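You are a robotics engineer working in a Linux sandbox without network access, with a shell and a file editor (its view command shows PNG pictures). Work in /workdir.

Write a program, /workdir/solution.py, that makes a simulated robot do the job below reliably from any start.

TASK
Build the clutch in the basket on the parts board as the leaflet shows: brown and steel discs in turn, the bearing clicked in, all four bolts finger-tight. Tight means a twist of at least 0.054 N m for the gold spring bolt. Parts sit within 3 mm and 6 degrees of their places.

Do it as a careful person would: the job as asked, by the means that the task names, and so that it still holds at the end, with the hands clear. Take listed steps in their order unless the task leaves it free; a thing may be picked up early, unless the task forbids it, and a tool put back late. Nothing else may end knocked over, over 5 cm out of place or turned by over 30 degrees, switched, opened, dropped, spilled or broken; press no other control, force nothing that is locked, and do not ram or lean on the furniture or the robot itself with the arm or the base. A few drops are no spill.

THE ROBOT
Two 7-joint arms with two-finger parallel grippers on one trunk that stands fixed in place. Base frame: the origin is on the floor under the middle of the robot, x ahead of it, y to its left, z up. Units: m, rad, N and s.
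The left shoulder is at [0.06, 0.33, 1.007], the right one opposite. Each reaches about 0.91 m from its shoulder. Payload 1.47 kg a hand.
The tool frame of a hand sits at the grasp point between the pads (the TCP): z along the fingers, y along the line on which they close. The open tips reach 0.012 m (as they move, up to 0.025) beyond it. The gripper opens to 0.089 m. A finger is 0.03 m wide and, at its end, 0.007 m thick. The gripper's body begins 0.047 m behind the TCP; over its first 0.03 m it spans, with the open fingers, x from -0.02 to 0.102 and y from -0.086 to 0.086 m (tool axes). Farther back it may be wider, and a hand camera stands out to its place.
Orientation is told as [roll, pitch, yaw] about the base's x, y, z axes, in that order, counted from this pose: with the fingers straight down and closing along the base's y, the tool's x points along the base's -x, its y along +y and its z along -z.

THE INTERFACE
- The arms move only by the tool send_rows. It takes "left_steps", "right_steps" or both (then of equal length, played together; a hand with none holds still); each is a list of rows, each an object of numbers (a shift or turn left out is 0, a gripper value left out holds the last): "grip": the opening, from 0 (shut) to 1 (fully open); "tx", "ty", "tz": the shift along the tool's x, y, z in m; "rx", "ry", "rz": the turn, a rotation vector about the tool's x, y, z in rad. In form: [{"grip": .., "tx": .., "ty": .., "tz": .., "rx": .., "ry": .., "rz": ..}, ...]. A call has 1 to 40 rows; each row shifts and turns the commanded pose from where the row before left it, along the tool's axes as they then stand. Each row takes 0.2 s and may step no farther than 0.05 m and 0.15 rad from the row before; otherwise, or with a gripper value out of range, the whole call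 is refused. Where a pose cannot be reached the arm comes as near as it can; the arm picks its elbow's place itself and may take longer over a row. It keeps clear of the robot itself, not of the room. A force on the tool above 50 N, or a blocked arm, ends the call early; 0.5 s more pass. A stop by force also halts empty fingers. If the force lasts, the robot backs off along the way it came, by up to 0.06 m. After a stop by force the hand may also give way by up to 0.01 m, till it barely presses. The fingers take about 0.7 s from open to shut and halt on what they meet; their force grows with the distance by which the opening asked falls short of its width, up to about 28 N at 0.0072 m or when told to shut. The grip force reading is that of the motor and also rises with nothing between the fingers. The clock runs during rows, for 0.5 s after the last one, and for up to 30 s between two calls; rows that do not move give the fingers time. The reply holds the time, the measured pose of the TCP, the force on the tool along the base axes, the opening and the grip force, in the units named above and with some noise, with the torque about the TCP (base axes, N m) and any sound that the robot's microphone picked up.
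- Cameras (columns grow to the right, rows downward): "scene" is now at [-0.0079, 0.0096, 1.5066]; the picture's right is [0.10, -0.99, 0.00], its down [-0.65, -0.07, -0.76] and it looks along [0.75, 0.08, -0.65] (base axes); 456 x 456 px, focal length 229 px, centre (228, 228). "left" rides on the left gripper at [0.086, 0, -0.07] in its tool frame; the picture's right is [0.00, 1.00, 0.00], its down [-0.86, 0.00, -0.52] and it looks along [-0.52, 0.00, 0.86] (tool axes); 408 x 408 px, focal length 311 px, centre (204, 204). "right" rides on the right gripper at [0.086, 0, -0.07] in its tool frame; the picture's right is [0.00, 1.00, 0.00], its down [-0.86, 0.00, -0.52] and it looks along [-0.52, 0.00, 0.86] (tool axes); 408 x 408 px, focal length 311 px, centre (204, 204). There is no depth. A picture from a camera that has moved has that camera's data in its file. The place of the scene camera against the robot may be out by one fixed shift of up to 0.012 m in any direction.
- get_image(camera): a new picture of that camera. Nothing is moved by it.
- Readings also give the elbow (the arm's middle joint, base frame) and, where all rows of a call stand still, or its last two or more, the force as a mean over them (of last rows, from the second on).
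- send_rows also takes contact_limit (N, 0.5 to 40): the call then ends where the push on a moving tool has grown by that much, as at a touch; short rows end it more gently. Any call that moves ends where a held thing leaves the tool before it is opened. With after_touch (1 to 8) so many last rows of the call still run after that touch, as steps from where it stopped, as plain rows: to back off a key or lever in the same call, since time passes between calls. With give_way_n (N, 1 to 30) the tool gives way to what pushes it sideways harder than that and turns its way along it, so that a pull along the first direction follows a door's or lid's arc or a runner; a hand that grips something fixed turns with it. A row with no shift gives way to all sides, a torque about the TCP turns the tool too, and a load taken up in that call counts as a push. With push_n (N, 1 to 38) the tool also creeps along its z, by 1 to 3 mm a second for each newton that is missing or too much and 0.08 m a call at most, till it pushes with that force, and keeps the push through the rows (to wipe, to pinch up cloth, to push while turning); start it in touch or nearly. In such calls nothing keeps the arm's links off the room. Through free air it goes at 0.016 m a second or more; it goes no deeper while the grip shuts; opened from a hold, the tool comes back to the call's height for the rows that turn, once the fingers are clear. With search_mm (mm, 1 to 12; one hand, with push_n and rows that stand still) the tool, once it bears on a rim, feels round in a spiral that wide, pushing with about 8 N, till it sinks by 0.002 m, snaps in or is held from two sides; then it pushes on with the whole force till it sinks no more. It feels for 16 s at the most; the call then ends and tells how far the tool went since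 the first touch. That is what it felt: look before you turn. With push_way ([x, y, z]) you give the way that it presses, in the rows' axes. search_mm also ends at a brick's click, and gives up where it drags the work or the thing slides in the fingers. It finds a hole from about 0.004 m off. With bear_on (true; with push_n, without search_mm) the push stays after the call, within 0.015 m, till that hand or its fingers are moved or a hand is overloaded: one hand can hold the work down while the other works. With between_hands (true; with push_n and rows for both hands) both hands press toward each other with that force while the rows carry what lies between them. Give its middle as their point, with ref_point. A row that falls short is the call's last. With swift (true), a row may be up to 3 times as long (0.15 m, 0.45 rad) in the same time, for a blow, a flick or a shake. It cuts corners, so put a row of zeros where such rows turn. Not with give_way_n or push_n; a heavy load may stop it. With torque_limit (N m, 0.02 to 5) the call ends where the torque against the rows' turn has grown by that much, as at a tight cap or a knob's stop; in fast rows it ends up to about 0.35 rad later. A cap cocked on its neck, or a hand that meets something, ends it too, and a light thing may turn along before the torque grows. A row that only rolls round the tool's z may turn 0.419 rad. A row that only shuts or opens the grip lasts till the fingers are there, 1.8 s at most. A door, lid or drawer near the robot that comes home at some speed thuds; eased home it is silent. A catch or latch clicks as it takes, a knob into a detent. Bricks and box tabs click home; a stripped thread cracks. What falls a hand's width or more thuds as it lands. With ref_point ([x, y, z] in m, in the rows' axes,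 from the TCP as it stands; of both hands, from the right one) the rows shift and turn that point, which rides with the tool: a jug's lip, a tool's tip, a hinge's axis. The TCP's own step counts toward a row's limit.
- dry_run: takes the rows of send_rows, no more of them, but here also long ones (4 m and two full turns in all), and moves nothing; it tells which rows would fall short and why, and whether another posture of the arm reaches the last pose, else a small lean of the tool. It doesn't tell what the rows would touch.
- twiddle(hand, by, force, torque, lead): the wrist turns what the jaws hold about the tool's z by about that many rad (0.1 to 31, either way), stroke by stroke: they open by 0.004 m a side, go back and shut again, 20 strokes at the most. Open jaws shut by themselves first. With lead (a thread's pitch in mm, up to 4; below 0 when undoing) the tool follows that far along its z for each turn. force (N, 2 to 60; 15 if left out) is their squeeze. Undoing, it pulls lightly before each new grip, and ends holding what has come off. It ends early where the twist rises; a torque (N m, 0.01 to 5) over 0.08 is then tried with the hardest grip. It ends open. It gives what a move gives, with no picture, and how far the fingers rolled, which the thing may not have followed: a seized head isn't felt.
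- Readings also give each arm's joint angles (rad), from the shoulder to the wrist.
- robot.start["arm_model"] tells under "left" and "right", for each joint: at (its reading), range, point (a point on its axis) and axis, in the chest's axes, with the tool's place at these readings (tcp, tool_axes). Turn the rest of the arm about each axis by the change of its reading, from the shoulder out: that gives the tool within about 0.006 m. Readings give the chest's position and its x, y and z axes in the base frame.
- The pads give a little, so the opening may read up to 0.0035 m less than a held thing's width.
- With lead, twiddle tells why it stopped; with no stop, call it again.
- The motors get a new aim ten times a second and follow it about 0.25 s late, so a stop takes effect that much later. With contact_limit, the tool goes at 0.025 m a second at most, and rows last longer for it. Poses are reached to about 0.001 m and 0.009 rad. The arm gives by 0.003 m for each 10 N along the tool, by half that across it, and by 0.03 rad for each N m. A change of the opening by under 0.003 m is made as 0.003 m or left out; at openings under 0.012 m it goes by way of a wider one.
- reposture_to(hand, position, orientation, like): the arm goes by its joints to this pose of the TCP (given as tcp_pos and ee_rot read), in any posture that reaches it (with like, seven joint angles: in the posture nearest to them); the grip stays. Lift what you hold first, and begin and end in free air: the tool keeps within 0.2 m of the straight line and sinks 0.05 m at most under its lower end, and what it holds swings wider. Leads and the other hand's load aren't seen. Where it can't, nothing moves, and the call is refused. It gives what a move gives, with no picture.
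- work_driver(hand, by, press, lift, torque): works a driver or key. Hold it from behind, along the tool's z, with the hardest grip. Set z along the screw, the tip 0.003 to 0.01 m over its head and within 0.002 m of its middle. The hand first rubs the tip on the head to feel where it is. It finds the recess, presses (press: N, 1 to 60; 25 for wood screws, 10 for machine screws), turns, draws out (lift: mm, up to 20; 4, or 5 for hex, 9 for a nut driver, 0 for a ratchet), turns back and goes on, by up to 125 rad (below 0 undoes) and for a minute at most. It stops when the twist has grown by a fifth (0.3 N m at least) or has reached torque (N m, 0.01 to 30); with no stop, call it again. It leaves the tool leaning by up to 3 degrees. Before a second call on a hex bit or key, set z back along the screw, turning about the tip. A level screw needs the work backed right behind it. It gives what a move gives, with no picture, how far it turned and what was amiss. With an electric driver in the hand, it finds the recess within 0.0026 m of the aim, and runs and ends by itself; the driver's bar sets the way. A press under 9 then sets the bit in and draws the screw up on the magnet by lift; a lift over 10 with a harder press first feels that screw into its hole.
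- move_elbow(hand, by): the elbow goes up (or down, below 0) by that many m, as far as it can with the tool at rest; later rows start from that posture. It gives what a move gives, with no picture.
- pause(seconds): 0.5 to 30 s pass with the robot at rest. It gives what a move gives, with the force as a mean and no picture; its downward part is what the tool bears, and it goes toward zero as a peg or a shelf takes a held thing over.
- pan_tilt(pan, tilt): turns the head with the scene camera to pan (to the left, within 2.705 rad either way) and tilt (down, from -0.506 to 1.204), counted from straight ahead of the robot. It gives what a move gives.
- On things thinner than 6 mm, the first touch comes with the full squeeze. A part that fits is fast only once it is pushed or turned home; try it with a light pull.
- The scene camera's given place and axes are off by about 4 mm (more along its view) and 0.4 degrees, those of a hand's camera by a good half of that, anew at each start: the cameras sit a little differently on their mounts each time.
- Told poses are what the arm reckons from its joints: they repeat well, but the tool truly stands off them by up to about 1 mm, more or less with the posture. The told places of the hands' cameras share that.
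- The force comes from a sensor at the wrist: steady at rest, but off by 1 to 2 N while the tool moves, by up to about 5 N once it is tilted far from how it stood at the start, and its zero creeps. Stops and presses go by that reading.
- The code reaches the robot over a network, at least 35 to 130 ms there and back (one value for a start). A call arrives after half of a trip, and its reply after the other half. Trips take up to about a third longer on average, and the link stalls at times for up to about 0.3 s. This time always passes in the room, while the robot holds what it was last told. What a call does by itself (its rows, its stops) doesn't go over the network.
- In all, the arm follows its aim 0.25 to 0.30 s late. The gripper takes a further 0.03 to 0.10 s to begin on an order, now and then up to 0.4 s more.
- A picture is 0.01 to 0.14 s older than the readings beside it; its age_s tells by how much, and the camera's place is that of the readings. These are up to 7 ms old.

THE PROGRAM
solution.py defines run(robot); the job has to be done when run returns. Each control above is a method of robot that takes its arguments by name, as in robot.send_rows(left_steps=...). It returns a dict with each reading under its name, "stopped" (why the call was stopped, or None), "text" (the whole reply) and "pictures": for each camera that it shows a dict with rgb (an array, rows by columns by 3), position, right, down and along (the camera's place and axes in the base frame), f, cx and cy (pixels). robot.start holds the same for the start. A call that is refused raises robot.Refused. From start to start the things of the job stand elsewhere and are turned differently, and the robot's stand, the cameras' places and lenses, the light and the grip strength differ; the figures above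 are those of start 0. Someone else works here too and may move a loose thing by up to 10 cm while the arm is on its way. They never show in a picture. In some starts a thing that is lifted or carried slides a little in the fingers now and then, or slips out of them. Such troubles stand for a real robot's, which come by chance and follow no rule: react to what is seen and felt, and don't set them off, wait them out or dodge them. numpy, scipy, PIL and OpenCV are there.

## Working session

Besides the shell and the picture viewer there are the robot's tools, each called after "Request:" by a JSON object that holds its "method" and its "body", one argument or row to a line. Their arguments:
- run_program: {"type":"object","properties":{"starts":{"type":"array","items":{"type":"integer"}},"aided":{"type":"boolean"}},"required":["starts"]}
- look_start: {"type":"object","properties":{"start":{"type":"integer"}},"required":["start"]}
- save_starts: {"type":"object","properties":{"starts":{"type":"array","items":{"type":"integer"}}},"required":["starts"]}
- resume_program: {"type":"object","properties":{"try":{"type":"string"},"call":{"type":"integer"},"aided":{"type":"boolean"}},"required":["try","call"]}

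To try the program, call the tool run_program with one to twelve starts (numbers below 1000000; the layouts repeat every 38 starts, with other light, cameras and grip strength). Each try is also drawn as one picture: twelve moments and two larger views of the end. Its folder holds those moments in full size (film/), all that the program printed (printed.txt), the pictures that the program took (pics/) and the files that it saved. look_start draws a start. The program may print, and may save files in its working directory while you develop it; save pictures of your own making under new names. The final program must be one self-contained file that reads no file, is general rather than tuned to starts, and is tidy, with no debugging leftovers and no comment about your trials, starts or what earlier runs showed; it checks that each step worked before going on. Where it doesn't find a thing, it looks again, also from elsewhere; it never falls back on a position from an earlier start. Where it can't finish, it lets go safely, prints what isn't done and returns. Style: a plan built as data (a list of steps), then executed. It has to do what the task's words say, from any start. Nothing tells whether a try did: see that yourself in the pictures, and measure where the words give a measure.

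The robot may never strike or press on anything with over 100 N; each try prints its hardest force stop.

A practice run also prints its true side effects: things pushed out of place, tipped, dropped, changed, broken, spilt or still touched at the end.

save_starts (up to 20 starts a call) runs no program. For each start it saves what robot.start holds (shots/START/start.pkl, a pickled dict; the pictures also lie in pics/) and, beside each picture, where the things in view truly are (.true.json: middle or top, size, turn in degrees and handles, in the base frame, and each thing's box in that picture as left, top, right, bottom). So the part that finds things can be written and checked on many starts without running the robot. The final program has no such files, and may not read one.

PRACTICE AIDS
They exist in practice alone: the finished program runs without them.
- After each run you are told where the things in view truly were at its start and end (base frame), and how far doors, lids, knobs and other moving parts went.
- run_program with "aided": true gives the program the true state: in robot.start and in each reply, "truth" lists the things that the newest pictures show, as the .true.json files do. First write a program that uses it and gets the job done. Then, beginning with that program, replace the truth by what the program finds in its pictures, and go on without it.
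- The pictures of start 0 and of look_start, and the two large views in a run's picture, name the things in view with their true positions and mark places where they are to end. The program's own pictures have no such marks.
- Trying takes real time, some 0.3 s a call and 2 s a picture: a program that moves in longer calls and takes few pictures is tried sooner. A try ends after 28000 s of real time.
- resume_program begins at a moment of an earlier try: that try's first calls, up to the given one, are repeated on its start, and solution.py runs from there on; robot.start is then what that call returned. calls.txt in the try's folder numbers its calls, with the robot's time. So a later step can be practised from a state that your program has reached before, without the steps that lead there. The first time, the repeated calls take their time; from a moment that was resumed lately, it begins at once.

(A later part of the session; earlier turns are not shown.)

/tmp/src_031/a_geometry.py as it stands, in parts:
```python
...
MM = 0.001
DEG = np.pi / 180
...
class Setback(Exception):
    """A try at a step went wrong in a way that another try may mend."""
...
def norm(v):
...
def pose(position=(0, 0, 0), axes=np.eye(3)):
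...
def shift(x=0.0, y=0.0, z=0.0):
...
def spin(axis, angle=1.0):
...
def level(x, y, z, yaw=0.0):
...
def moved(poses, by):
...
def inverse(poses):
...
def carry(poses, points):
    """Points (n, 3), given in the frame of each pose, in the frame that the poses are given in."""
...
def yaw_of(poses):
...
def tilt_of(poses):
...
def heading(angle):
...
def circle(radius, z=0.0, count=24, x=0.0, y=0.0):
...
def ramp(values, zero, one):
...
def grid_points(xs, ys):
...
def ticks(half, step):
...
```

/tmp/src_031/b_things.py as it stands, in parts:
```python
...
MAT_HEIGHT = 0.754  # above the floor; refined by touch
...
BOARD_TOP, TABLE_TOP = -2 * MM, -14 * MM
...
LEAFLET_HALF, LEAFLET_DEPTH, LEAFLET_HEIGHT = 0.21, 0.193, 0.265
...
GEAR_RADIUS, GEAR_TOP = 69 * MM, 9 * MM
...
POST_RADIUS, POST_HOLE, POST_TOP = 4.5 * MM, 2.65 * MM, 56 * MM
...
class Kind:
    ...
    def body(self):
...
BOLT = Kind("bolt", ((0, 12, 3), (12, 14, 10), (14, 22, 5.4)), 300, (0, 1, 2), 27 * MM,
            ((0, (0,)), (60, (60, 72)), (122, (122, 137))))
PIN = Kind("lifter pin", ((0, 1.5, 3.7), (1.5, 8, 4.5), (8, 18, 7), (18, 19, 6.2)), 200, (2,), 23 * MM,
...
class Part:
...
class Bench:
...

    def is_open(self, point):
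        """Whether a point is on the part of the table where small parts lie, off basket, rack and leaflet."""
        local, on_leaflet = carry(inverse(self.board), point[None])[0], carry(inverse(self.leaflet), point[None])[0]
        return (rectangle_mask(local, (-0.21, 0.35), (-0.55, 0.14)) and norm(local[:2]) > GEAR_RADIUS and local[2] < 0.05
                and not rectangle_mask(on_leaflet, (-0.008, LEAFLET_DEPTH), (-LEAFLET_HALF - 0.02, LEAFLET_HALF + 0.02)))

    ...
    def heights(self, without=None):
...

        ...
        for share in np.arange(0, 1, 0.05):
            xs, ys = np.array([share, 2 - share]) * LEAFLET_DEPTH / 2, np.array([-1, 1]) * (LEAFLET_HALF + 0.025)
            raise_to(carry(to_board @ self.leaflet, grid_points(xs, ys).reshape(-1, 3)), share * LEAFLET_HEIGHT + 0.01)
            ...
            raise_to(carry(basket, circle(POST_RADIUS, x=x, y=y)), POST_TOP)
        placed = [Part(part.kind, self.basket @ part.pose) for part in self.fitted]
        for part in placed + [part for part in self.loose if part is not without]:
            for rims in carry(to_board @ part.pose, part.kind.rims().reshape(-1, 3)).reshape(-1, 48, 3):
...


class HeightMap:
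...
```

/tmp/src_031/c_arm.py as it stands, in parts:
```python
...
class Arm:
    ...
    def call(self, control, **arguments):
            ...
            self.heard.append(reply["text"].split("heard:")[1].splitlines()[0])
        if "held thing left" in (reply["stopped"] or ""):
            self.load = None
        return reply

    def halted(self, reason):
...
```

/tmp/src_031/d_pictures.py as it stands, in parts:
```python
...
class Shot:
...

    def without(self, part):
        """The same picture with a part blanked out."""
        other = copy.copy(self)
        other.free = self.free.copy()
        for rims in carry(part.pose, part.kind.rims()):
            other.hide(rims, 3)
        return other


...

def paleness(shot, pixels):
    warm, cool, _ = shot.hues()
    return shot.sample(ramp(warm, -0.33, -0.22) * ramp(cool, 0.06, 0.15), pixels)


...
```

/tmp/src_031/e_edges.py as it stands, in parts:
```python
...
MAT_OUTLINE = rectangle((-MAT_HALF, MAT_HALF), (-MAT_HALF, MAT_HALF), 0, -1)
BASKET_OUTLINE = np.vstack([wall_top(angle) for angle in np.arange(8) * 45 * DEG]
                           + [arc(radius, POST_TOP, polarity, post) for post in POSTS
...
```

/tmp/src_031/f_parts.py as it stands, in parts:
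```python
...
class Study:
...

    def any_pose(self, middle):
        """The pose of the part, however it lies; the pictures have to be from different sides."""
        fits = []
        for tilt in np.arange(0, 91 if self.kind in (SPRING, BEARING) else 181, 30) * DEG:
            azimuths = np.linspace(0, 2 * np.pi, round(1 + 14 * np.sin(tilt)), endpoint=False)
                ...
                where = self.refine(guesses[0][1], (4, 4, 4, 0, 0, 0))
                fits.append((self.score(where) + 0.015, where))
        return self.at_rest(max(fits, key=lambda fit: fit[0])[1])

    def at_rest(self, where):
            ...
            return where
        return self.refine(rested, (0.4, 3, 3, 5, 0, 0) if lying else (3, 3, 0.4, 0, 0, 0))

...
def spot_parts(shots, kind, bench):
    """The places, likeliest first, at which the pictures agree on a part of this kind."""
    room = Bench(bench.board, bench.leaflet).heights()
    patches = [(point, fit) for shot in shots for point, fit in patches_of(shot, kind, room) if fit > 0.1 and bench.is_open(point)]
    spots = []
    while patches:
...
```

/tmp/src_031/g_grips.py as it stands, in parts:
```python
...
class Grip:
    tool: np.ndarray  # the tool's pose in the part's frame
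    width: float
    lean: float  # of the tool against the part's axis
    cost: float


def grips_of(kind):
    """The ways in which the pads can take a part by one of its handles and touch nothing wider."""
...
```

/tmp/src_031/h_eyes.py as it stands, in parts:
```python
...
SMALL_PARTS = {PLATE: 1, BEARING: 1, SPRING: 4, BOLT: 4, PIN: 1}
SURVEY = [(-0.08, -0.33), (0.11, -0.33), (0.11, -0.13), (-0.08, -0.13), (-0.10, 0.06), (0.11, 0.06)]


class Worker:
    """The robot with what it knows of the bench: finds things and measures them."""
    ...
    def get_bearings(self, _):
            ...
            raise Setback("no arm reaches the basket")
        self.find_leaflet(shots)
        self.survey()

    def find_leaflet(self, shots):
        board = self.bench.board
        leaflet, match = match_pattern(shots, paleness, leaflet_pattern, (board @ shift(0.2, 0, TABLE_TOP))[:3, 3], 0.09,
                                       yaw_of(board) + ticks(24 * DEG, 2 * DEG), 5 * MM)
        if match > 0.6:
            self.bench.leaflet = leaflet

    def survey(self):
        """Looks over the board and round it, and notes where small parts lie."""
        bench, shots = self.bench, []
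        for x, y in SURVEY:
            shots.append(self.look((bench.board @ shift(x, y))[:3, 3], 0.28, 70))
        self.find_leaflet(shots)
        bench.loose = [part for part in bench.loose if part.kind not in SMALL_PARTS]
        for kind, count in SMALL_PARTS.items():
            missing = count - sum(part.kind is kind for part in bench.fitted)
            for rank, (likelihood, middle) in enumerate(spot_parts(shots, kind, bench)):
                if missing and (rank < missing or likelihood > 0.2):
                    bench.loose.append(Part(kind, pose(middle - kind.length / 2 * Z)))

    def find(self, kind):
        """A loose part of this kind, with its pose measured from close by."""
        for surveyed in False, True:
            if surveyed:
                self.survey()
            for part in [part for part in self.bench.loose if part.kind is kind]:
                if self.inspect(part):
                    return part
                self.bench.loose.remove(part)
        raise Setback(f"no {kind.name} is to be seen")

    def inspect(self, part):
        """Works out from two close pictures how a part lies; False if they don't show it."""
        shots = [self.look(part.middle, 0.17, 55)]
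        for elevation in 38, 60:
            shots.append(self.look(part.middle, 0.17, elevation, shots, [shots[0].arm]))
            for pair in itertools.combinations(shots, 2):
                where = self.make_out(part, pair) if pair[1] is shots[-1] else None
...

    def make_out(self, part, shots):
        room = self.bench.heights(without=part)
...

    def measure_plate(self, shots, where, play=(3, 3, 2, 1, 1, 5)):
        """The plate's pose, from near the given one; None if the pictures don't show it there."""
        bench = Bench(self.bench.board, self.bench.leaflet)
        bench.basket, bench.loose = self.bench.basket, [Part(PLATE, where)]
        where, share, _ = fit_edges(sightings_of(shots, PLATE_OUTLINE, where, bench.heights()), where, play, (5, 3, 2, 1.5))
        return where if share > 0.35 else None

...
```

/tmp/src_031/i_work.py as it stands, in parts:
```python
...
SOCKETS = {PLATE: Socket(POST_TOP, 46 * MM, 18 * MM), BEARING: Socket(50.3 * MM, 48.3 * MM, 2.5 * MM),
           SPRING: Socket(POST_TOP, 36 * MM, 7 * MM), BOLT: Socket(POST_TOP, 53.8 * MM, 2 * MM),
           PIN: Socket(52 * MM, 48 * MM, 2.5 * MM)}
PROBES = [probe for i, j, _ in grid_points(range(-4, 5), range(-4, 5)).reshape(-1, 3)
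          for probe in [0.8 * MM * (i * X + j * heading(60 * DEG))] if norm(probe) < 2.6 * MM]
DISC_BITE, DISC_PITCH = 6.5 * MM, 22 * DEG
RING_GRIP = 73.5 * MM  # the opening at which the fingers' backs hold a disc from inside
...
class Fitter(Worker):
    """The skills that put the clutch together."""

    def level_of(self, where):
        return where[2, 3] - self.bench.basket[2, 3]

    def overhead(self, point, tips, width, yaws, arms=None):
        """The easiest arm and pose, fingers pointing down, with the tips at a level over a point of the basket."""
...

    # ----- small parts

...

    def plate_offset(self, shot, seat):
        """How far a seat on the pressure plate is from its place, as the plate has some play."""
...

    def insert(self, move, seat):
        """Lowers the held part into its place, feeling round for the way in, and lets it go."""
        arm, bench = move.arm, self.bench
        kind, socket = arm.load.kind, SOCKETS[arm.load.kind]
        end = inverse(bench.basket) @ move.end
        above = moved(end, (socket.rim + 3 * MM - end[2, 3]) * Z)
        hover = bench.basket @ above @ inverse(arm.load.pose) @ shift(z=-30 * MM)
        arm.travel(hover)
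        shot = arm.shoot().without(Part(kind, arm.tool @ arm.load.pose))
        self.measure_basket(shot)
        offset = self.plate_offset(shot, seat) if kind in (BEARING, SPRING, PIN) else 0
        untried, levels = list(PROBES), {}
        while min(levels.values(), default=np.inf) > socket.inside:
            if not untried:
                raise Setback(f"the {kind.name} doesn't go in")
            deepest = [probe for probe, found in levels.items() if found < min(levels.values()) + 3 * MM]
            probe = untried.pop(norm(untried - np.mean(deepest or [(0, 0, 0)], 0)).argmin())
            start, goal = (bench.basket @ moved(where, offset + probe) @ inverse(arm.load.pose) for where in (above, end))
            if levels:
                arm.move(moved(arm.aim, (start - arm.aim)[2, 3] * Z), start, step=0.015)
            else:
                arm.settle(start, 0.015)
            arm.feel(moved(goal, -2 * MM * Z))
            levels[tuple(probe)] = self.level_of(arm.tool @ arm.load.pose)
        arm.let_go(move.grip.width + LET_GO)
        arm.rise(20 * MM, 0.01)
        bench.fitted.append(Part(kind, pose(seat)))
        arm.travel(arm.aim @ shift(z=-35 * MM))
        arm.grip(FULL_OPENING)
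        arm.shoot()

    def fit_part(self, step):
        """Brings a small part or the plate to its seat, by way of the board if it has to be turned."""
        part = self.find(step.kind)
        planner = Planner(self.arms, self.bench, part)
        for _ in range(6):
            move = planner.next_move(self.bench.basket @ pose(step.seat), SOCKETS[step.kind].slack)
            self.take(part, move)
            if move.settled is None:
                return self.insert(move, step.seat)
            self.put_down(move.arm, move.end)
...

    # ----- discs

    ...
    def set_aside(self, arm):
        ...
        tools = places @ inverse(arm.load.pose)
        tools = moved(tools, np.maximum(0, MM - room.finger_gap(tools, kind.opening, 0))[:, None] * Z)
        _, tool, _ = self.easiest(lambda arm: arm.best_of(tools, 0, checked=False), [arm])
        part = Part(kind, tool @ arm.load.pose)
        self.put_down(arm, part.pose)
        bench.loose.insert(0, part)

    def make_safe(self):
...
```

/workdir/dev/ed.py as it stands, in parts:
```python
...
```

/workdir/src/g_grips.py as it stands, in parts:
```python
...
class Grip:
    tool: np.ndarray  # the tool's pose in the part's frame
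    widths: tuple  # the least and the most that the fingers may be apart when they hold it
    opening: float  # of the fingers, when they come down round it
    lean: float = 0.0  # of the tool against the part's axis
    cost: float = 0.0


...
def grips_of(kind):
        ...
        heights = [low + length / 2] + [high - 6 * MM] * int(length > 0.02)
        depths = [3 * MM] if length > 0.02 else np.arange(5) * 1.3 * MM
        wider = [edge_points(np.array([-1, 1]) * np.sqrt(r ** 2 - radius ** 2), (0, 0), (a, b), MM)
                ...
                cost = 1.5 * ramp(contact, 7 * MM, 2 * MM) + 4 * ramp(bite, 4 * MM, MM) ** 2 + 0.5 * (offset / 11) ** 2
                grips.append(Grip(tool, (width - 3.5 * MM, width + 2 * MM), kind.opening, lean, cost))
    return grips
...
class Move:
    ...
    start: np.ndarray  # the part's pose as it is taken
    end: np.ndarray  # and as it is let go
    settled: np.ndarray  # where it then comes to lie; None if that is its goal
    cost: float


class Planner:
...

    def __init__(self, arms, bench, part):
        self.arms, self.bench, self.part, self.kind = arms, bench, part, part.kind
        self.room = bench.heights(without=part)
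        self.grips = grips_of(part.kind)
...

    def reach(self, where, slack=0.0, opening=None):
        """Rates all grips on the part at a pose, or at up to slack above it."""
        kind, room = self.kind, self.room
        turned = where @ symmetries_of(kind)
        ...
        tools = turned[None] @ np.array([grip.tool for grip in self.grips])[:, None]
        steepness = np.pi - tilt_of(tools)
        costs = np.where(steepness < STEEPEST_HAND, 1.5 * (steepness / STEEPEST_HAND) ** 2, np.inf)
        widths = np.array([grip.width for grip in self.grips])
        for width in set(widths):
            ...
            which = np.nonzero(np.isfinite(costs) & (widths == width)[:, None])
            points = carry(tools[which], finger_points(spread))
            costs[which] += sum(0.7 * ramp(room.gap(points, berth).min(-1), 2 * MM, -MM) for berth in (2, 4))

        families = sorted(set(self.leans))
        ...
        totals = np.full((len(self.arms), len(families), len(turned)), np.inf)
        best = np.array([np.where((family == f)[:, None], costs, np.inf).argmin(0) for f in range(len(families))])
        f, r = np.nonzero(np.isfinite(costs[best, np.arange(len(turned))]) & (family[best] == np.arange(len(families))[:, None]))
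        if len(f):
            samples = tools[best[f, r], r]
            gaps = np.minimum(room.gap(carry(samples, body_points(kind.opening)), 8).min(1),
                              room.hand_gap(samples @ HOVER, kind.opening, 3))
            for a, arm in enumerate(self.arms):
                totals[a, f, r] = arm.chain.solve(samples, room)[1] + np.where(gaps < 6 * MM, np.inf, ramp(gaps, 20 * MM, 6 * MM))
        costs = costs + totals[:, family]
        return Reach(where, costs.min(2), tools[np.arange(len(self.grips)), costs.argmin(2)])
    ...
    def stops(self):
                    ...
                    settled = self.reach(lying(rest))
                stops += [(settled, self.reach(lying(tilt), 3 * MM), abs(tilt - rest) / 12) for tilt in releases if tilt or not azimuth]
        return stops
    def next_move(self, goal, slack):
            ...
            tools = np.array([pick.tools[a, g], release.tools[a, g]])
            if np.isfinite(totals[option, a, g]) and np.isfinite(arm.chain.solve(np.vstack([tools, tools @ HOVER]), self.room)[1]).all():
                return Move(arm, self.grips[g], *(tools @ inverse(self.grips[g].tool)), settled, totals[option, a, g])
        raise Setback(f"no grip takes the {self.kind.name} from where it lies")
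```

```bash
cd /workdir && cat > /tmp/e.py <<'E'
exec(open('/workdir/dev/ed.py').read())
edit('src/g_grips.py',[
('''    widths: tuple  # the least and the most that the fingers may be apart when they hold it
    opening: float  # of the fingers, when they come down round it
    lean: float = 0.0  # of the tool against the part's axis
    cost: float = 0.0
''','''    width: float
    opening: float  # of the fingers, when they come down round the part
    lean: float = 0.0  # of the tool against the part's axis
    cost: float = 0.0
    give: float = 3.5 * MM  # by how much the width may come out less
'''),
('Grip(tool, (width - 3.5 * MM, width + 2 * MM), kind.opening, lean, cost)','Grip(tool, width, kind.opening, lean, cost)'),
('depths = [3 * MM] if length > 0.02 else','depths = (3 * MM, 5.5 * MM) if length > 0.02 else'),
('''    end: np.ndarray  # and as it is let go
    settled: np.ndarray  # where it then comes to lie; None if that is its goal
    cost: float
''','''    end: np.ndarray = None  # and as it is let go; None if any free spot will do
    settled: np.ndarray = None  # where it then comes to lie; None if that is its goal
'''),
('''    def __init__(self, arms, bench, part):
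        self.arms, self.bench, self.part, self.kind = arms, bench, part, part.kind
''','''    def __init__(self, arms, bench, part, failures=()):
        self.arms, self.bench, self.part, self.kind = arms, bench, part, part.kind
        self.failures = failures  # tool poses at which the fingers failed to get the part
'''),
('''    def reach(self, where, slack=0.0, opening=None):
        """Rates all grips on the part at a pose, or at up to slack above it."""
''','''    def stance_costs(self, tools):
        """For each arm, what it costs to bring the hand down to each of these tool poses."""
        gaps = np.minimum(self.room.gap(carry(tools, body_points(self.kind.opening)), 8).min(1),
                          self.room.hand_gap(tools @ HOVER, self.kind.opening, 3))
        costs = np.where(gaps < 6 * MM, np.inf, ramp(gaps, 20 * MM, 6 * MM)) + 1.5 * ((np.pi - tilt_of(tools)) / STEEPEST_HAND) ** 2
        for failed in self.failures:
            likeness = np.abs(tools[:, :3, 1] @ failed[:3, 1]) * (tools[:, :3, 2] @ failed[:3, 2])
            costs += 3 * ramp(likeness, 0.8, 0.97) * (norm((tools - failed)[:, :3, 3]) < 0.03)
        return np.array([costs + arm.chain.solve(tools, self.room)[1] for arm in self.arms])

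    def finger_costs(self, tools, opening):
        """What it costs that the open fingers pass close by other things."""
        points = carry(tools, finger_points(opening))
        return sum(0.9 * ramp(self.room.gap(points, berth).min(-1), 0.7 * MM, -1.5 * MM) for berth in (2, 4))

    def reach(self, where, slack=0.0, opening=None):
        """Rates all grips on the part at a pose, or at up to slack above it."""
'''),
('''        steepness = np.pi - tilt_of(tools)
        costs = np.where(steepness < STEEPEST_HAND, 1.5 * (steepness / STEEPEST_HAND) ** 2, np.inf)
''','''        costs = np.where(np.pi - tilt_of(tools) < STEEPEST_HAND, 0.0, np.inf)
'''),
('''            points = carry(tools[which], finger_points(spread))
            costs[which] += sum(0.7 * ramp(room.gap(points, berth).min(-1), 2 * MM, -MM) for berth in (2, 4))
''','''            costs[which] += self.finger_costs(tools[which], spread)
'''),
('''        best = np.array([np.where((family == f)[:, None], costs, np.inf).argmin(0) for f in range(len(families))])
''','''        best = np.array([np.where(family == f, costs.T + self.quality, np.inf).argmin(1) for f in range(len(families))])
'''),
('''            samples = tools[best[f, r], r]
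            gaps = np.minimum(room.gap(carry(samples, body_points(kind.opening)), 8).min(1),
                              room.hand_gap(samples @ HOVER, kind.opening, 3))
            for a, arm in enumerate(self.arms):
                totals[a, f, r] = arm.chain.solve(samples, room)[1] + np.where(gaps < 6 * MM, np.inf, ramp(gaps, 20 * MM, 6 * MM))
''','''            totals[:, f, r] = self.stance_costs(tools[best[f, r], r])
'''),
('abs(tilt - rest) / 12) for tilt','abs(tilt - rest) / 8) for tilt'),
('''            if np.isfinite(totals[option, a, g]) and np.isfinite(arm.chain.solve(np.vstack([tools, tools @ HOVER]), self.room)[1]).all():
                return Move(arm, self.grips[g], *(tools @ inverse(self.grips[g].tool)), settled, totals[option, a, g])
        raise Setback(f"no grip takes the {self.kind.name} from where it lies")
''','''            if np.isfinite(totals[option, a, g]) and self.is_in_reach(arm, tools):
                return Move(arm, self.grips[g], *(tools @ inverse(self.grips[g].tool)), settled)
        return self.rough_move()

    def is_in_reach(self, arm, tools):
        return np.isfinite(arm.chain.solve(np.vstack([tools, tools @ HOVER]), self.room)[1]).all()

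    def rough_move(self):
        """Any way at all to get the part between the fingers, so as to carry it to a better place."""
        part, grips = self.part, []
        rims = carry(part.pose, part.kind.rims().reshape(-1, 3))
        for yaw, pitch in itertools.product(np.arange(0, 360, 15) * DEG, ticks(54, 18) * DEG):
            across = (rims - part.middle) @ heading(yaw + np.pi / 2)
            width, opening = np.ptp(across), np.ptp(across) + 5 * MM
            sides = rims[across < across.min() + MM], rims[across > across.max() - MM]
            centred = level(*part.middle, yaw) @ shift(y=across.min() + width / 2) @ spin(Y, pitch) @ pose(axes=HAND_DOWN)
            tools = np.array([centred @ shift(x, 0, z - tip_reach(min(width, FULL_OPENING)))
                              for x in ticks(16 * MM, 4 * MM) for z in ticks(9 * MM, 1.5 * MM)])
            if opening < FULL_OPENING:
                bites = np.min([inset(tools, side, width).max(1) for side in sides], 0)
                skew = norm(np.cross(sides[0].mean(0) - sides[1].mean(0), centred[:3, 1]))
                costs = np.where((bites > 0) & (self.room.finger_gap(tools, opening, 0) > 0.5 * MM),
                                 4 * ramp(bites, 5 * MM, 0) ** 2 + self.finger_costs(tools, opening) + skew / (5 * MM), np.inf)
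                grips.append(Grip(inverse(part.pose) @ tools[costs.argmin()], width, opening, cost=costs.min(), give=width - 2 * MM))
        tools = part.pose @ np.array([grip.tool for grip in grips]).reshape(-1, 4, 4)
        totals = self.stance_costs(tools) + [grip.cost for grip in grips]
        for a, g in zip(*np.unravel_index(np.argsort(totals, axis=None)[:50], totals.shape)):
            if np.isfinite(totals[a, g]) and self.is_in_reach(self.arms[a], tools[g, None]):
                return Move(self.arms[a], grips[g], part.pose)
        raise Setback(f"no grip takes the {self.kind.name} from where it lies")
''')])
edit('src/b_things.py',[('(60, (60, 72))','(60, (60, 68))'),('(LEAFLET_HALF + 0.025)','(LEAFLET_HALF + 0.012)'),
('(-LEAFLET_HALF - 0.02, LEAFLET_HALF + 0.02)','(-LEAFLET_HALF - 0.008, LEAFLET_HALF + 0.008)')])
E
python /tmp/e.py
cat > dev/p1.py <<'E'
# plans every part of every layout from the saved truth
exec(open('/workdir/dev/lib.py').read())
A=pickle.load(open('/workdir/dev/allp.pkl','rb')); SEAT={s.kind:s.seat for s in PLAN if s.skill is Fitter.fit_part}
for k in SMALL_PARTS: print(k.name,len(grips_of(k)),end='; ')
def world(n):
    st=load_start(n); B=Bs[n]; b=Bench(level(0,0,0)); b.set_board(level(B[0],B[1],MAT_HEIGHT,B[2])); b.leaflet=b.board@shift(0.2,0,TABLE_TOP)
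    arms=[]
    for side in 'left','right':
        a=Arm.__new__(Arm); a.side=side; a.bench=b; a.chain=Chain(st['arm_model'][side],pose(st['chest position'],np.array(st['chest axes']).T)); arms.append(a)
    for key,(c,t) in A[n].items():
        k=KINDS.get(t['name'])
        if k:
            tl=t['tilt']*DEG; ax=Z*np.cos(tl)+heading((t['yaw']-90)*DEG)*np.sin(tl)
            p=Part(k,along_axis(np.array(t['centre']),ax,k) if tl else level(*t['centre'],t['yaw']*DEG)@shift(z=-k.length/2))
            if not any(norm(q.middle-p.middle)<0.008 for q in b.loose): b.loose.append(p)
    return b,arms
def bite(g,k):
    return max(np.quantile(inset(g.tool,np.linspace(l,h,20)[:,None]*Z,g.width),1-1.7*MM/(h-l)) for l,h,r in k.body if abs(2*r-g.width)<1e-4) if g.give==3.5*MM else -1
if __name__=='__main__' and len(sys.argv)>1:
  for n in eval(sys.argv[1]):
    b,arms=world(n); out=[]; t=time.time()
    for s in PLAN:
        if s.skill is not Fitter.fit_part: continue
        p=next((p for p in b.loose if p.kind is s.kind),None)
        if p:
            pl=Planner(arms,b,p); txt=s.kind.name.split()[-1][:2]+('%d'%round(tilt_of(p.pose)/DEG) if tilt_of(p.pose)>.1 else '')+':'
            try:
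                for _ in range(5):
                    m=pl.next_move(b.basket@pose(s.seat),SOCKETS[s.kind].slack); bt=bite(m.grip,s.kind)/MM
                    txt+='%s%d%s'%(m.arm.side[0],abs(round(m.grip.lean/DEG)),'(b%.1f)'%bt if bt<3 else '')
                    if m.end is None: txt+='ROUGH'; break
                    if m.settled is None: break
                    p.pose=m.settled; txt+='>%d'%round(tilt_of(m.end)/DEG)
            except Setback as e: txt+='NONE'
            out.append(txt); b.loose.remove(p)
        b.fitted.append(Part(s.kind,pose(s.seat)@shift(z=-6*MM*(s.kind is BOLT))))
    print(n,' '.join(out),'%ds'%(time.time()-t),flush=True)
E
(python dev/p1.py "range(0,38,2)" > /tmp/p0.txt 2>&1 & python dev/p1.py "range(1,38,2)" > /tmp/p1.txt 2>&1; wait); cat /tmp/p0.txt /tmp/p1.txt | cut -c1-200
```

```text
pressure plate 36; bearing 175; spring 260; bolt 458; lifter pin 541; 0 pl:l15 sp:l15 sp:l15 sp:r30 sp:l15 bo:r30 bo:l0 bo:l0 bo:l0 pi:r15 8s
2 pl:l0 be55:r0(b2.3) sp:r15 sp:r15 sp:l15 sp:r15 bo:l0 bo:r15 bo:r0 bo:r0 pi:r0 10s
4 pl:r0 sp:r15 sp:l15 sp:l15 sp:l15 bo:r0 bo:l0 bo:r0 pi:r0 8s
6 pl:l30 be:r30>0l0(b2.3) sp:l15 sp:l15 sp:l15 sp:r15 bo:l0 bo:l0 bo:l15 bo:r15 pi:r15 9s
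8 pl:r0 sp:r15 sp:l15 sp:l15 sp:r15 bo:r0 bo:r0 bo:r0 pi:l0 6s
10 pl:l0 be:l15>0l0(b2.3) sp90:l60>15l15 sp:l15 sp:l15 sp:l15 bo:l0 bo:l0 bo:l0 bo:l0 pi:l15 18s
12 pl:l0 be:r0(b2.3) sp90:r60>15r15 sp:r15 sp:l15 sp:l15 bo:l0 bo:r0 bo180:r165>122r105>60r0 bo:r0 pi:r0 33s
14 pl:r0 sp:l30 sp:r15 sp:l15 sp90:r45>0l15 bo:l0 bo:r0 bo:r0 pi:r0 18s
16 pl:r0 be49:r0(b2.3) sp:r15 sp:r15 sp:l15 sp:l15 bo:l0 bo:l0 bo:r0 bo:r0 pi180:r120(b3.0)>105r30>0r0 20s
18 pl:l15 sp:r15 sp:l15 sp90:l60>0l15 sp:r15 bo:l0 bo:r15 bo122:r120>68l0 pi:r15 22s
20 pl:r0 sp:r15 sp:l15 sp:l15 sp:l15 bo:l0 bo:l15 bo:l0 bo:r0 pi:r0 6s
22 pl:r0 sp:r15 sp:r15 sp:l15 sp90:l60>0l15 bo:l0 bo:r0 bo:r0 pi:r0 15s
24 pl:l0 be:l0(b2.3) sp:l15 sp90:r60>0l15 sp:l15 sp:l15 bo:l0 bo:l0 bo:l0 bo:l0 pi180:r120(b3.0)>105l30>0l0 26s
26 pl:r0 sp:r15 sp:r15 sp:l15 sp:r15 bo:l0 bo:l0 bo:l0 pi:r0 6s
28 pl:r0 sp:r15 sp:l15 sp:r15 sp:r15 bo180:r135>122r75>60l0 bo:r0 bo:r15 pi:r0 17s
30 pl:r0 sp:r15 sp:l15 sp90:r60>0l15 sp:r15 bo:l0 bo:l0 bo:l0 pi:l0 17s
32 pl:r0 be:r0(b2.3) sp:r15 sp:r15 sp90:l60>15l15 sp:l15 bo:r0 bo:r0 bo180:r165>122r105>60r0 bo180:r165>122r105>60r0 pi90:r90>90r30>0r0 54s
34 pl:r0 be:r0(b2.3) sp:r15 sp:r15 sp:r15 sp:l15 bo:r0 bo:l0 bo:r0 bo12:r0 pi90:r90>90r30>0r0 18s
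36 pl:l15 be:r0>0l0(b2.3) sp90:r60>0l15 sp:l15 sp:l15 sp:l30 bo:r30 bo:l15 bo:l0 bo:l0 pi:r30 20s
pressure plate 36; bearing 175; spring 260; bolt 458; lifter pin 541; 1 pl:l0 sp:l15 sp:l15 sp90:r60>0l15 sp:l15 bo:l0 bo:l0 bo:l0 pi:r15 19s
3 pl:r0 sp:l15 sp:r15 sp:l15 sp:r15 bo:l0 bo:r0 bo:l0 pi:r0 7s
5 pl:r0 sp:r15 sp90:r60>15r15 sp:l15 sp:r15 bo:r0 bo:r0 bo:l0 pi:r0 17s
7 pl:r30 be:r0>0l0(b2.3) sp:l15 sp:l0 sp:l15 sp:r30 bo:l15 bo:r15 bo:l15 bo:r30 pi:r15 8s
9 pl:r0 sp:r15 sp:r15 sp:l15 sp:r15 bo:r0 bo:l0 bo:r0 pi:r0 6s
11 pl:l15 sp:l15 sp:l15 sp:l15 sp:r15 bo:l0 bo:l0 bo:l15 pi:r15 7s
13 pl:l0 be47:r0(b2.3) sp:r15 sp:l15 sp:r15 sp:r15 bo:r15 bo122:r120>68r0 bo:r0 bo:l0 pi:r0 21s
15 pl:r0 sp:r15 sp90:l60>0r15 sp:r15 sp90:r60>0l15 bo:l0 bo:r0 bo:r0 pi:r0 31s
17 pl:l0 be:r0(b2.3) sp:l15 sp:l15 sp90:l60>0l15 sp:l15 bo:r0 bo:r0 bo133:r105>68r30 bo:r0 pi90:r45(b2.3)>0r0 38s
19 pl:r0 be:r0(b2.3) sp:r15 sp:r0 bo:r15 bo:l0 bo:r0 pi90:r30>0r0 14s
21 pl:r0 sp:r15 sp:r0 sp:l15 sp:r15 bo:r0 bo:r0 bo:r0 pi90:r90>90r30>0r0 15s
23 pl:r0 sp:r15 sp:l15 sp:l15 sp90:r60>0l15 bo:r0 bo:r0 bo:l15 pi:l0 16s
25 pl:r0 sp:r15 sp90:r60>0l15 sp:l15 sp:r15 bo:l0 bo:l0 bo:l0 pi90:l45(b2.3)>0l0 25s
27 pl:r15 be:r0>0l0(b2.3) sp:r15 sp:l15 sp:l15 sp90:r60>0l15 bo:l0 bo:l0 bo:l0 bo:r15 pi:l0 19s
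29 pl:l0 sp:r15 sp:l15 sp:l15 sp:l15 bo:l0 bo:l0 bo:l0 pi:l0 6s
31 pl:r0 sp:r15 sp:r15 sp:l15 sp:l15 bo:l0 bo:l0 bo:l0 pi:r0 6s
33 pl:l0 sp:r15 sp:l15 sp90:r60>0l15 sp90:r60>0l15 bo:l15 bo:l0 bo:r15 pi:l0 29s
35 pl:r0 sp:r15 sp:r15 sp:l15 sp:r15 bo:r0 bo:r0 bo:r0 pi:r0 7s
37 pl:r0 sp:r15 sp90:l60>15l15 sp:r15 sp:l15 bo:r0 bo:l0 bo:r0 pi:r0 17s
```

```bash
cd /workdir && cat > /tmp/e.py <<'E'
exec(open('/workdir/dev/ed.py').read())
edit('src/b_things.py',[
('''    def is_open(self, point):
        """Whether a point is on the part of the table where small parts lie, off basket, rack and leaflet."""
        local, on_leaflet = carry(inverse(self.board), point[None])[0], carry(inverse(self.leaflet), point[None])[0]
        return (rectangle_mask(local, (-0.21, 0.35), (-0.55, 0.14)) and norm(local[:2]) > GEAR_RADIUS and local[2] < 0.05
''','''    def with_only(self, *loose):
        other = copy.copy(self)
        other.loose = list(loose)
        return other

    def assembly(self):
        """The fitted parts, with poses in the base frame."""
        return [Part(part.kind, self.basket @ part.pose) for part in self.fitted]

    def is_open(self, point, kind):
        """Whether a part of this kind can be told from its surroundings at a point."""
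        local, on_leaflet = carry(inverse(self.board), point[None])[0], carry(inverse(self.leaflet), point[None])[0]
        if norm(local[:2]) < GEAR_RADIUS:
            return kind in (SPRING, BOLT) and any(part.kind is PLATE for part in self.fitted)
        return (rectangle_mask(local, (-0.21, 0.35), (-0.55, 0.14)) and local[2] < 0.05
'''),
('''        placed = [Part(part.kind, self.basket @ part.pose) for part in self.fitted]
        for part in placed + [part''','''        for part in self.assembly() + [part''')])
edit('src/d_pictures.py',[
('''    def without(self, part):
        """The same picture with a part blanked out."""
        other = copy.copy(self)
        other.free = self.free.copy()
        for rims in carry(part.pose, part.kind.rims()):
            other.hide(rims, 3)
        return other
''','''    def without(self, *parts):
        """The same picture with some parts blanked out."""
        other = copy.copy(self)
        other.free = self.free.copy()
        for part in parts:
            for rims in carry(part.pose, part.kind.rims()):
                other.hide(rims, 3)
        return other

    def without_fitted(self, kind):
        return self.without(*[part for part in self.arm.bench.assembly() if part.kind is kind])
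'''),
('''def paleness(shot, pixels):
    warm, cool, _ = shot.hues()
    return shot.sample(ramp(warm, -0.33, -0.22) * ramp(cool, 0.06, 0.15), pixels)
''','''def paper_map(shot):
    warm, cool, _ = shot.hues()
    return np.float32(ramp(warm, -0.33, -0.22) * ramp(cool, 0.06, 0.15))


def paleness(shot, pixels):
    return shot.sample(paper_map(shot), pixels)
''')])
edit('src/e_edges.py',[
('''BASKET_OUTLINE = ''','''LEAFLET_OUTLINE = polygon([(share * LEAFLET_DEPTH / 2, side * LEAFLET_HALF, share * LEAFLET_HEIGHT)
                           for side, share in ((1, 0), (-1, 0), (-1, 1), (1, 1))], 1, 3 * MM)
LEAFLET_OUTLINE = LEAFLET_OUTLINE[LEAFLET_OUTLINE[:, 2] < 0.12]
BASKET_OUTLINE = ''')])
edit('src/f_parts.py',[
('''    def any_pose(self, middle):
        """The pose of the part, however it lies; the pictures have to be from different sides."""
        fits = []
''','''    def centred(self, middle):
        """The middle of the patch of colour that is nearest to a point."""
        spots = []
        for shot in self.shots:
            solid = sum(patch.solid for patch in self.patches if patch.shot is shot)
            pixels, spot = np.argwhere(solid > 0.5)[:, ::-1], shot.project(middle)
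            for spread in np.array([12, 12, 10, 8, 8]) * MM * shot.focal / norm(middle - shot.eye):
                weights = np.exp(-0.5 * (norm(pixels - spot) / spread) ** 2)
                spot = (weights @ pixels + spot) / (weights.sum() + 1)
            spots.append(spot)
        return meeting_point(self.shots, spots, middle)

    def any_pose(self, near):
        """The pose of the part, however it lies; the pictures have to be from different sides."""
        centred = self.centred(near)
        fits = self.fits_at(near) + (self.fits_at(centred) if norm(centred - near) > 4 * MM else [])
        return self.at_rest(max(fits, key=lambda fit: fit[0])[1])

    def fits_at(self, middle):
        """Poses of all tilts near a point, each with its score."""
        fits = []
'''),
('''                fits.append((self.score(where) + 0.015, where))
        return self.at_rest(max(fits, key=lambda fit: fit[0])[1])
''','''                fits.append((self.score(where) + 0.015, where))
        return fits
'''),
('(0.4, 3, 3, 5, 0, 0) if lying else (3, 3, 0.4, 0, 0, 0)','(0.8, 3, 3, 5, 0, 0) if lying else (3, 3, 0.8, 0, 0, 0)'),
('''    room = Bench(bench.board, bench.leaflet).heights()
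    patches = [(point, fit) for shot in shots for point, fit in patches_of(shot, kind, room) if fit > 0.1 and bench.is_open(point)]
''','''    room, shots = bench.with_only().heights(), [shot.without_fitted(kind) for shot in shots]
    patches = [(point, fit) for shot in shots for point, fit in patches_of(shot, kind, room)
               if fit > 0.1 and bench.is_open(point, kind)]
''')])
swap('src/h_eyes.py','SURVEY = ','class Worker','''SURVEY = [(x, y, 0.28, 70) for x, y in ((-0.08, -0.33), (0.11, -0.33), (0.11, -0.13), (-0.08, -0.13), (-0.10, 0.06), (0.11, 0.06))]
SEARCH = [(x, y, 0.22, 58) for x, y in ((0, 0), (0.16, 0.05), (0.16, -0.1), (0.2, -0.26), (0.15, -0.44), (0, -0.25),
                                        (-0.08, -0.44), (-0.16, -0.27), (-0.16, -0.1), (-0.14, 0.07))]


''')
swap('src/h_eyes.py','        self.find_leaflet(shots)\n        self.survey()','    def make_out','''        self.find_leaflet(shots)
        views = self.tour(SURVEY)
        self.find_leaflet(shots + views)
        self.note_parts(views)

    def find_leaflet(self, shots):
        board = self.bench.board
        where, match = match_pattern(shots, paleness, leaflet_pattern, (board @ shift(0.2, 0, TABLE_TOP))[:3, 3], 0.09,
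                                     yaw_of(board) + ticks(24 * DEG, 2 * DEG), 5 * MM)
        if match > 0.6:
            room = Bench(board, shift(9)).heights()
            papers = [cv2.GaussianBlur(paper_map(shot), None, 1.0)[..., None] * (0.5, 0) for shot in shots]
            sightings = [Sighting(shot, LEAFLET_OUTLINE, where, room, paper) for shot, paper in zip(shots, papers)]
            where = scan(sightings, where, 0.04, 5 * DEG, 3 * MM, LEAFLET_HALF)
            self.bench.leaflet = fit_edges(sightings, where, (4, 4, 0, 0, 0, 1.5), (5, 3, 2))[0]

    def tour(self, views):
        """Pictures of points of the board, as far as the arms reach."""
        shots = []
        for x, y, distance, elevation in views:
            with contextlib.suppress(Setback):
                shots.append(self.look((self.bench.board @ shift(x, y))[:3, 3], distance, elevation))
        return shots

    def note_parts(self, shots):
        """Notes where the pictures show small parts."""
        bench = self.bench
        bench.loose = [part for part in bench.loose if part.kind not in SMALL_PARTS]
        for kind, count in SMALL_PARTS.items():
            missing = count - sum(part.kind is kind for part in bench.fitted)
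            for rank, (likelihood, middle) in enumerate(spot_parts(shots, kind, bench)):
                if missing and (rank < missing + 1 or likelihood > 0.2):
                    bench.loose.append(Part(kind, pose(middle - kind.length / 2 * Z)))

    def find(self, kind):
        """A loose part of this kind, with its pose measured from close by."""
        for views in None, SURVEY, SEARCH:
            if views:
                self.note_parts(self.tour(views))
            for part in [part for part in self.bench.loose if part.kind is kind]:
                with contextlib.suppress(Setback):
                    if self.inspect(part):
                        return part
                self.bench.loose.remove(part)
        raise Setback(f"no {kind.name} is to be seen")

    def inspect(self, part):
        """Works out from two close pictures how a part lies; False if they don't show it."""
        shots = [self.look(part.middle, 0.17, 55).without_fitted(part.kind)]
        for elevation in 38, 60:
            shots.append(self.look(part.middle, 0.17, elevation, shots, [shots[0].arm]).without_fitted(part.kind))
            for earlier in shots[:-1]:
                where = self.make_out(part, [earlier, shots[-1]])
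                if where is not None:
                    part.pose, part.shots = where, [earlier, shots[-1]]
                    return True
        return False

''')
edit('src/h_eyes.py',[('''        bench = Bench(self.bench.board, self.bench.leaflet)
        bench.basket, bench.loose = self.bench.basket, [Part(PLATE, where)]
        where, share, _ = fit_edges(sightings_of(shots, PLATE_OUTLINE, where, bench.heights()), where, play, (5, 3, 2, 1.5))
''','''        room = self.bench.with_only(Part(PLATE, where)).heights()
        where, share, _ = fit_edges(sightings_of(shots, PLATE_OUTLINE, where, room), where, (3, 3, 2, 1, 1, 5), (5, 3, 2, 1.5))
'''),('def measure_plate(self, shots, where, play=(3, 3, 2, 1, 1, 5)):','def measure_plate(self, shots, where):')])
E
python /tmp/e.py; grep -n "shift(9)\|Bench(" src/*.py | cut -c1-150
```

```text
src/h_eyes.py:16:        self.bench = Bench(level(0.6, 0.1, MAT_HEIGHT))
src/h_eyes.py:76:            sightings = sightings_of(shots, outline, board, Bench(board).heights())
src/h_eyes.py:105:            room = Bench(board, shift(9)).heights()
```

```bash
cd /workdir && cat > /tmp/e.py <<'E'
exec(open('/workdir/dev/ed.py').read())
edit('src/h_eyes.py',[('''            room = Bench(board, shift(9)).heights()
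''',''),('LEAFLET_OUTLINE, where, room, paper)','LEAFLET_OUTLINE, where, None, paper)')])
edit('src/i_work.py',[
('BOLT: Socket(POST_TOP, 53.8 * MM, 2 * MM)','BOLT: Socket(POST_TOP, 53.2 * MM, 2 * MM)'),
('''    """The skills that put the clutch together."""
''','''    """The skills that put the clutch together."""

    def __init__(self, robot):
        super().__init__(robot)
        self.failures = []  # tool poses at which the fingers have just failed to get a part
''')])
swap('src/i_work.py','    # ----- small parts','    def plate_offset','''    def feel_top(self, point, expected):
        """Sets the shut finger tips on what is at a point of the basket; gives the picture taken before."""
        arm, tool, angles = self.overhead(point, expected, 0, np.arange(8) * 45 * DEG)
        tool, shot = self.hover_over(arm, tool, angles, FULL_OPENING)
        arm.grip(0)
        arm.settle(moved(tool, 18 * MM * Z), 0.02)
        arm.feel(moved(tool, -4 * MM * Z))
        return shot, self.level_of(arm.tool @ shift(z=tip_reach(0)))

    # ----- small parts

    def grasp(self, arm, part, where, grip):
        """Comes down on a part, whose pose is where, and shuts the fingers on it.

        Close to the floor, the fingers feel for it and take their height from there.
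        """
        tool = where @ grip.tool
        self.failures.append(tool)
        gap = self.bench.heights(without=part).finger_gap(tool[None], grip.opening, 0)[0]
        by_floor = gap < 6 * MM and grip.width > 2 * part.kind.radius - MM
        arm.move(moved(tool, 30 * MM * Z), step=0.02)
        arm.settle(moved(tool, 9 * MM * Z), 0.02)
        if arm.feel(moved(tool, -(gap + 2.5 * MM) * by_floor * Z), 4) or by_floor:
            early = (arm.tool - tool)[2, 3] + gap * by_floor
            if early > 2.5 * MM:
                raise Setback(f"the fingers met something on their way to the {part.kind.name}")
            arm.rise(max(gap * by_floor, 0.5 * MM))
            where = moved(where, early * by_floor * Z)
        if not max(grip.width - grip.give, 0.4 * MM) < arm.grip(0) < grip.width + 2 * MM:
            arm.grip(grip.opening)
            raise Setback(f"the fingers missed the {part.kind.name}")
        self.failures.clear()
        self.bench.loose.remove(part)
        arm.load = Part(part.kind, inverse(arm.aim) @ where)

    def take(self, part, move):
        arm = self.use(move.arm)
        if part.shots[0].arm is not arm:
            part.shots = [self.look(part.middle, 0.17, 45, arms=[arm]).without_fitted(part.kind)]
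        arm.travel(move.start @ move.grip.tool @ HOVER, width=move.grip.opening)
        where = self.confirm(part, arm.shoot().without_fitted(part.kind))
        self.grasp(arm, part, nearest_alike(where, move.start, part.kind), move.grip)
        arm.rise(30 * MM, 0.01)

    def put_down(self, arm, where, settled):
        """Sets the held part down on the board, and notes how it should then lie."""
        tool, kind = where @ inverse(arm.load.pose), arm.load.kind
        arm.travel(moved(tool, 30 * MM * Z))
        arm.move(moved(tool, 8 * MM * Z), step=0.015)
        arm.feel(moved(tool, -4 * MM * Z))
        arm.let_go(max(kind.opening, arm.width + 7 * MM))
        self.bench.loose.insert(0, Part(kind, settled))
        arm.rise(35 * MM, 0.01)

''')
swap('src/i_work.py','    def insert(self','    # ----- discs','''    def insert(self, move, seat):
        """Lowers the held part into its place, feeling round for the way in, and lets it go."""
        arm, bench = move.arm, self.bench
        kind, socket = arm.load.kind, SOCKETS[arm.load.kind]
        end = inverse(bench.basket) @ move.end
        above = moved(end, (socket.rim + 5 * MM - end[2, 3]) * Z)
        arm.travel(bench.basket @ above @ inverse(arm.load.pose) @ shift(z=-30 * MM))
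        shot = arm.shoot().without(Part(kind, arm.tool @ arm.load.pose))
        self.measure_basket(shot)
        offset = self.plate_offset(shot, seat) if kind in (BEARING, SPRING, PIN) else 0
        levels, index = np.full(len(PROBES), np.nan), norm(PROBES).argmin()
        while True:
            start, goal = (bench.basket @ moved(where, offset + PROBES[index]) @ inverse(arm.load.pose) for where in (above, end))
            if np.isnan(levels).all():
                arm.settle(start, 0.015)
            else:
                arm.move(moved(arm.aim, (start - arm.aim)[2, 3] * Z), start, step=0.015)
            arm.feel(moved(goal, -2 * MM * Z))
            levels[index] = self.level_of(arm.tool @ arm.load.pose)
            inside = socket.inside + np.clip(np.nanmax(levels) - socket.rim - MM, 0, 4 * MM)  # it may have slid in the fingers
            if levels[index] < inside:
                break
            index = np.nanargmin(levels)
            if levels[index] >= inside:
                if not np.isnan(levels).any():
                    raise Setback(f"the {kind.name} doesn't go in")
                deepest = PROBES[levels < levels[index] + 3 * MM].mean(0)
                index = np.where(np.isnan(levels), norm(PROBES - deepest), np.inf).argmin()
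        arm.let_go(move.grip.width + LET_GO)
        bench.fitted.append(Part(kind, pose(seat)))
        arm.rise(20 * MM, 0.01)

    def check_seat(self):
        """Makes sure by touch, and by colour where that tells, that the last part fitted is in its seat."""
        bench, part = self.bench, self.bench.fitted[-1]
        expected = max(part.pose[2, 3] + part.kind.length, POST_TOP * (part.kind is SPRING))
        shot, top = self.feel_top(part.pose[:3, 3], expected)
        shot.arm.rise(24 * MM)
        colour, seen = {SPRING: SPRING, BEARING: SEAL}.get(part.kind), True
        if colour:
            ring = carry(bench.basket @ part.pose, circle(colour.radius - 1.5 * MM, part.kind.length))
            seen = shot.sample(colour_map(shot, colour), shot.project(ring)).mean() > 0.15
        if abs(top - expected) > 3 * MM or not seen:
            bench.loose.insert(0, Part(part.kind, bench.basket @ bench.fitted.pop().pose))
            raise Setback(f"the {part.kind.name} isn't in its seat")

    def fit_part(self, step):
        """Brings a small part or the plate to its seat, by way of the board if it has to be turned."""
        bench = self.bench
        if bench.fitted[-1].kind is step.kind and norm(bench.fitted[-1].pose[:3, 3] - step.seat) < MM:
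            return self.check_seat()
        for _ in range(8):
            part, goal = self.find(step.kind), bench.basket @ pose(step.seat)
            if norm(part.middle - Part(step.kind, goal).middle) < 3 * MM and tilt_of(part.pose) < 10 * DEG:
                bench.loose.remove(part)
                return bench.fitted.append(Part(step.kind, pose(step.seat)))
            move = Planner(self.arms, bench, part, self.failures).next_move(goal, SOCKETS[step.kind].slack)
            self.take(part, move)
            if move.end is None:
                self.set_aside(move.arm)
            elif move.settled is not None:
                self.put_down(move.arm, move.end, move.settled)
            else:
                self.insert(move, step.seat)
                return self.check_seat()
        raise Setback(f"the {step.kind.name} can't be turned the right way up")

    def click_bearing(self, step):
        """Presses the bearing home with the shut finger tips."""
        shot, top = self.feel_top(step.seat, step.seat[2] + BEARING.length)
        arm = shot.arm
        for force in (30, 37) if top > step.seat[2] + BEARING.length - 3 * MM else ():
            if not self.clicked():
                arm.send([{}] * 15, push_n=force)
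        arm.send([{"tz": -0.01}] * 3)
        arm.aim = arm.tool
        if not self.clicked():
            raise Setback("the bearing didn't click")
        self.bench.fitted[-1].pose = pose(step.seat)

    def clicked(self):
        return any("snap" in sound or "click" in sound for arm in self.both for sound in arm.heard)

    def tighten_bolt(self, step):
        """Turns a bolt in by its head until it is finger-tight, and feels that it is down."""
        flange, width = BOLT.body[1, 1], 16 * MM
        arm, tool, angles = self.overhead(step.seat, step.seat[2] + flange, width, np.arange(12) * 30 * DEG)
        tool, _ = self.hover_over(arm, tool, angles, width)
        arm.settle(moved(tool, 20 * MM * Z), 0.02)
        stopped = ""
        for _ in range(5):
            arm.feel(moved(arm.aim, (tool[2, 3] - 3 * MM - arm.aim[2, 3]) * Z))
            height = self.level_of(arm.tool) - tip_reach(width) - flange - step.seat[2]
            if height > 10.5 * MM:
                raise Setback("the bolt isn't in its hole")
            if height < 1.8 * MM and "twist at the wrist rose" in stopped:
                self.bench.fitted[-1].pose = pose(step.seat)
                arm.rise(15 * MM)
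                return arm.rise(25 * MM)
            arm.rise(1.5 * MM)
            for _ in range(4):
                stopped = arm.call("twiddle", hand=arm.side, by=15, lead=1.0, torque=TIGHT_TORQUE)["stopped"] or ""
                if stopped:
                    break
            arm.aim = arm.tool
            arm.grip(width)
            arm.rise(2 * MM)
        raise Setback("the bolt isn't tight")

''')
edit('src/i_work.py',[
('''PROBES = [probe for i, j, _ in grid_points(range(-4, 5), range(-4, 5)).reshape(-1, 3)
          for probe in [0.8 * MM * (i * X + j * heading(60 * DEG))] if norm(probe) < 2.6 * MM]
''','''PROBES = 0.8 * MM * np.array([i * X + j * heading(60 * DEG) for i, j in itertools.product(range(-3, 4), repeat=2) if abs(i + j) < 4])
'''),
('''        part = Part(kind, tool @ arm.load.pose)
        self.put_down(arm, part.pose)
        bench.loose.insert(0, part)
''','''        self.put_down(arm, tool @ arm.load.pose, tool @ arm.load.pose)
'''),
('room.finger_gap(tools, kind.opening, 0))[:, None] * Z)','room.finger_gap(tools, arm.width + 7 * MM, 0))[:, None] * Z)')])
edit('src/c_arm.py',[('''        if "held thing left" in (reply["stopped"] or ""):
            self.load = None
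        return reply
''','''        if LEFT_THE_TOOL in (reply["stopped"] or "") and self.load:
            self.bench.loose.insert(0, Part(self.load.kind, self.tool @ self.load.pose, fallen=True))
            self.load = None
            raise self.halted(reply["stopped"])
        return reply
''')])
E
python /tmp/e.py; grep -h "held thing left" runs/0[23]*/printed.txt runs/03*/calls.txt | cut -c1-230 | sort | uniq | head
```

```text
   ! 107 send_rows stopped in row 3 (left hand): the held thing left the tool;  
   ! 108 send_rows stopped in row 3 (left hand): the held thing left the tool;  
   ! 119 send_rows stopped in row 4 (left hand): the held thing left the tool;  
   ! 127 send_rows stopped in row 3 (left hand): the held thing left the tool;  
   ! 128 send_rows stopped in row 3 (left hand): the held thing left the tool;  
   ! 131 send_rows stopped in row 5 (left hand): the held thing left the tool;  
   ! 137 send_rows stopped in row 4 (left hand): the held thing left the tool;  
   ! 166 send_rows stopped in row 4 (left hand): the held thing left the tool;  
   ! 183 send_rows stopped in row 1 (left hand): the held thing left the tool;  
   ! 209 send_rows stopped in row 3 (left hand): the held thing left the tool;  
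```

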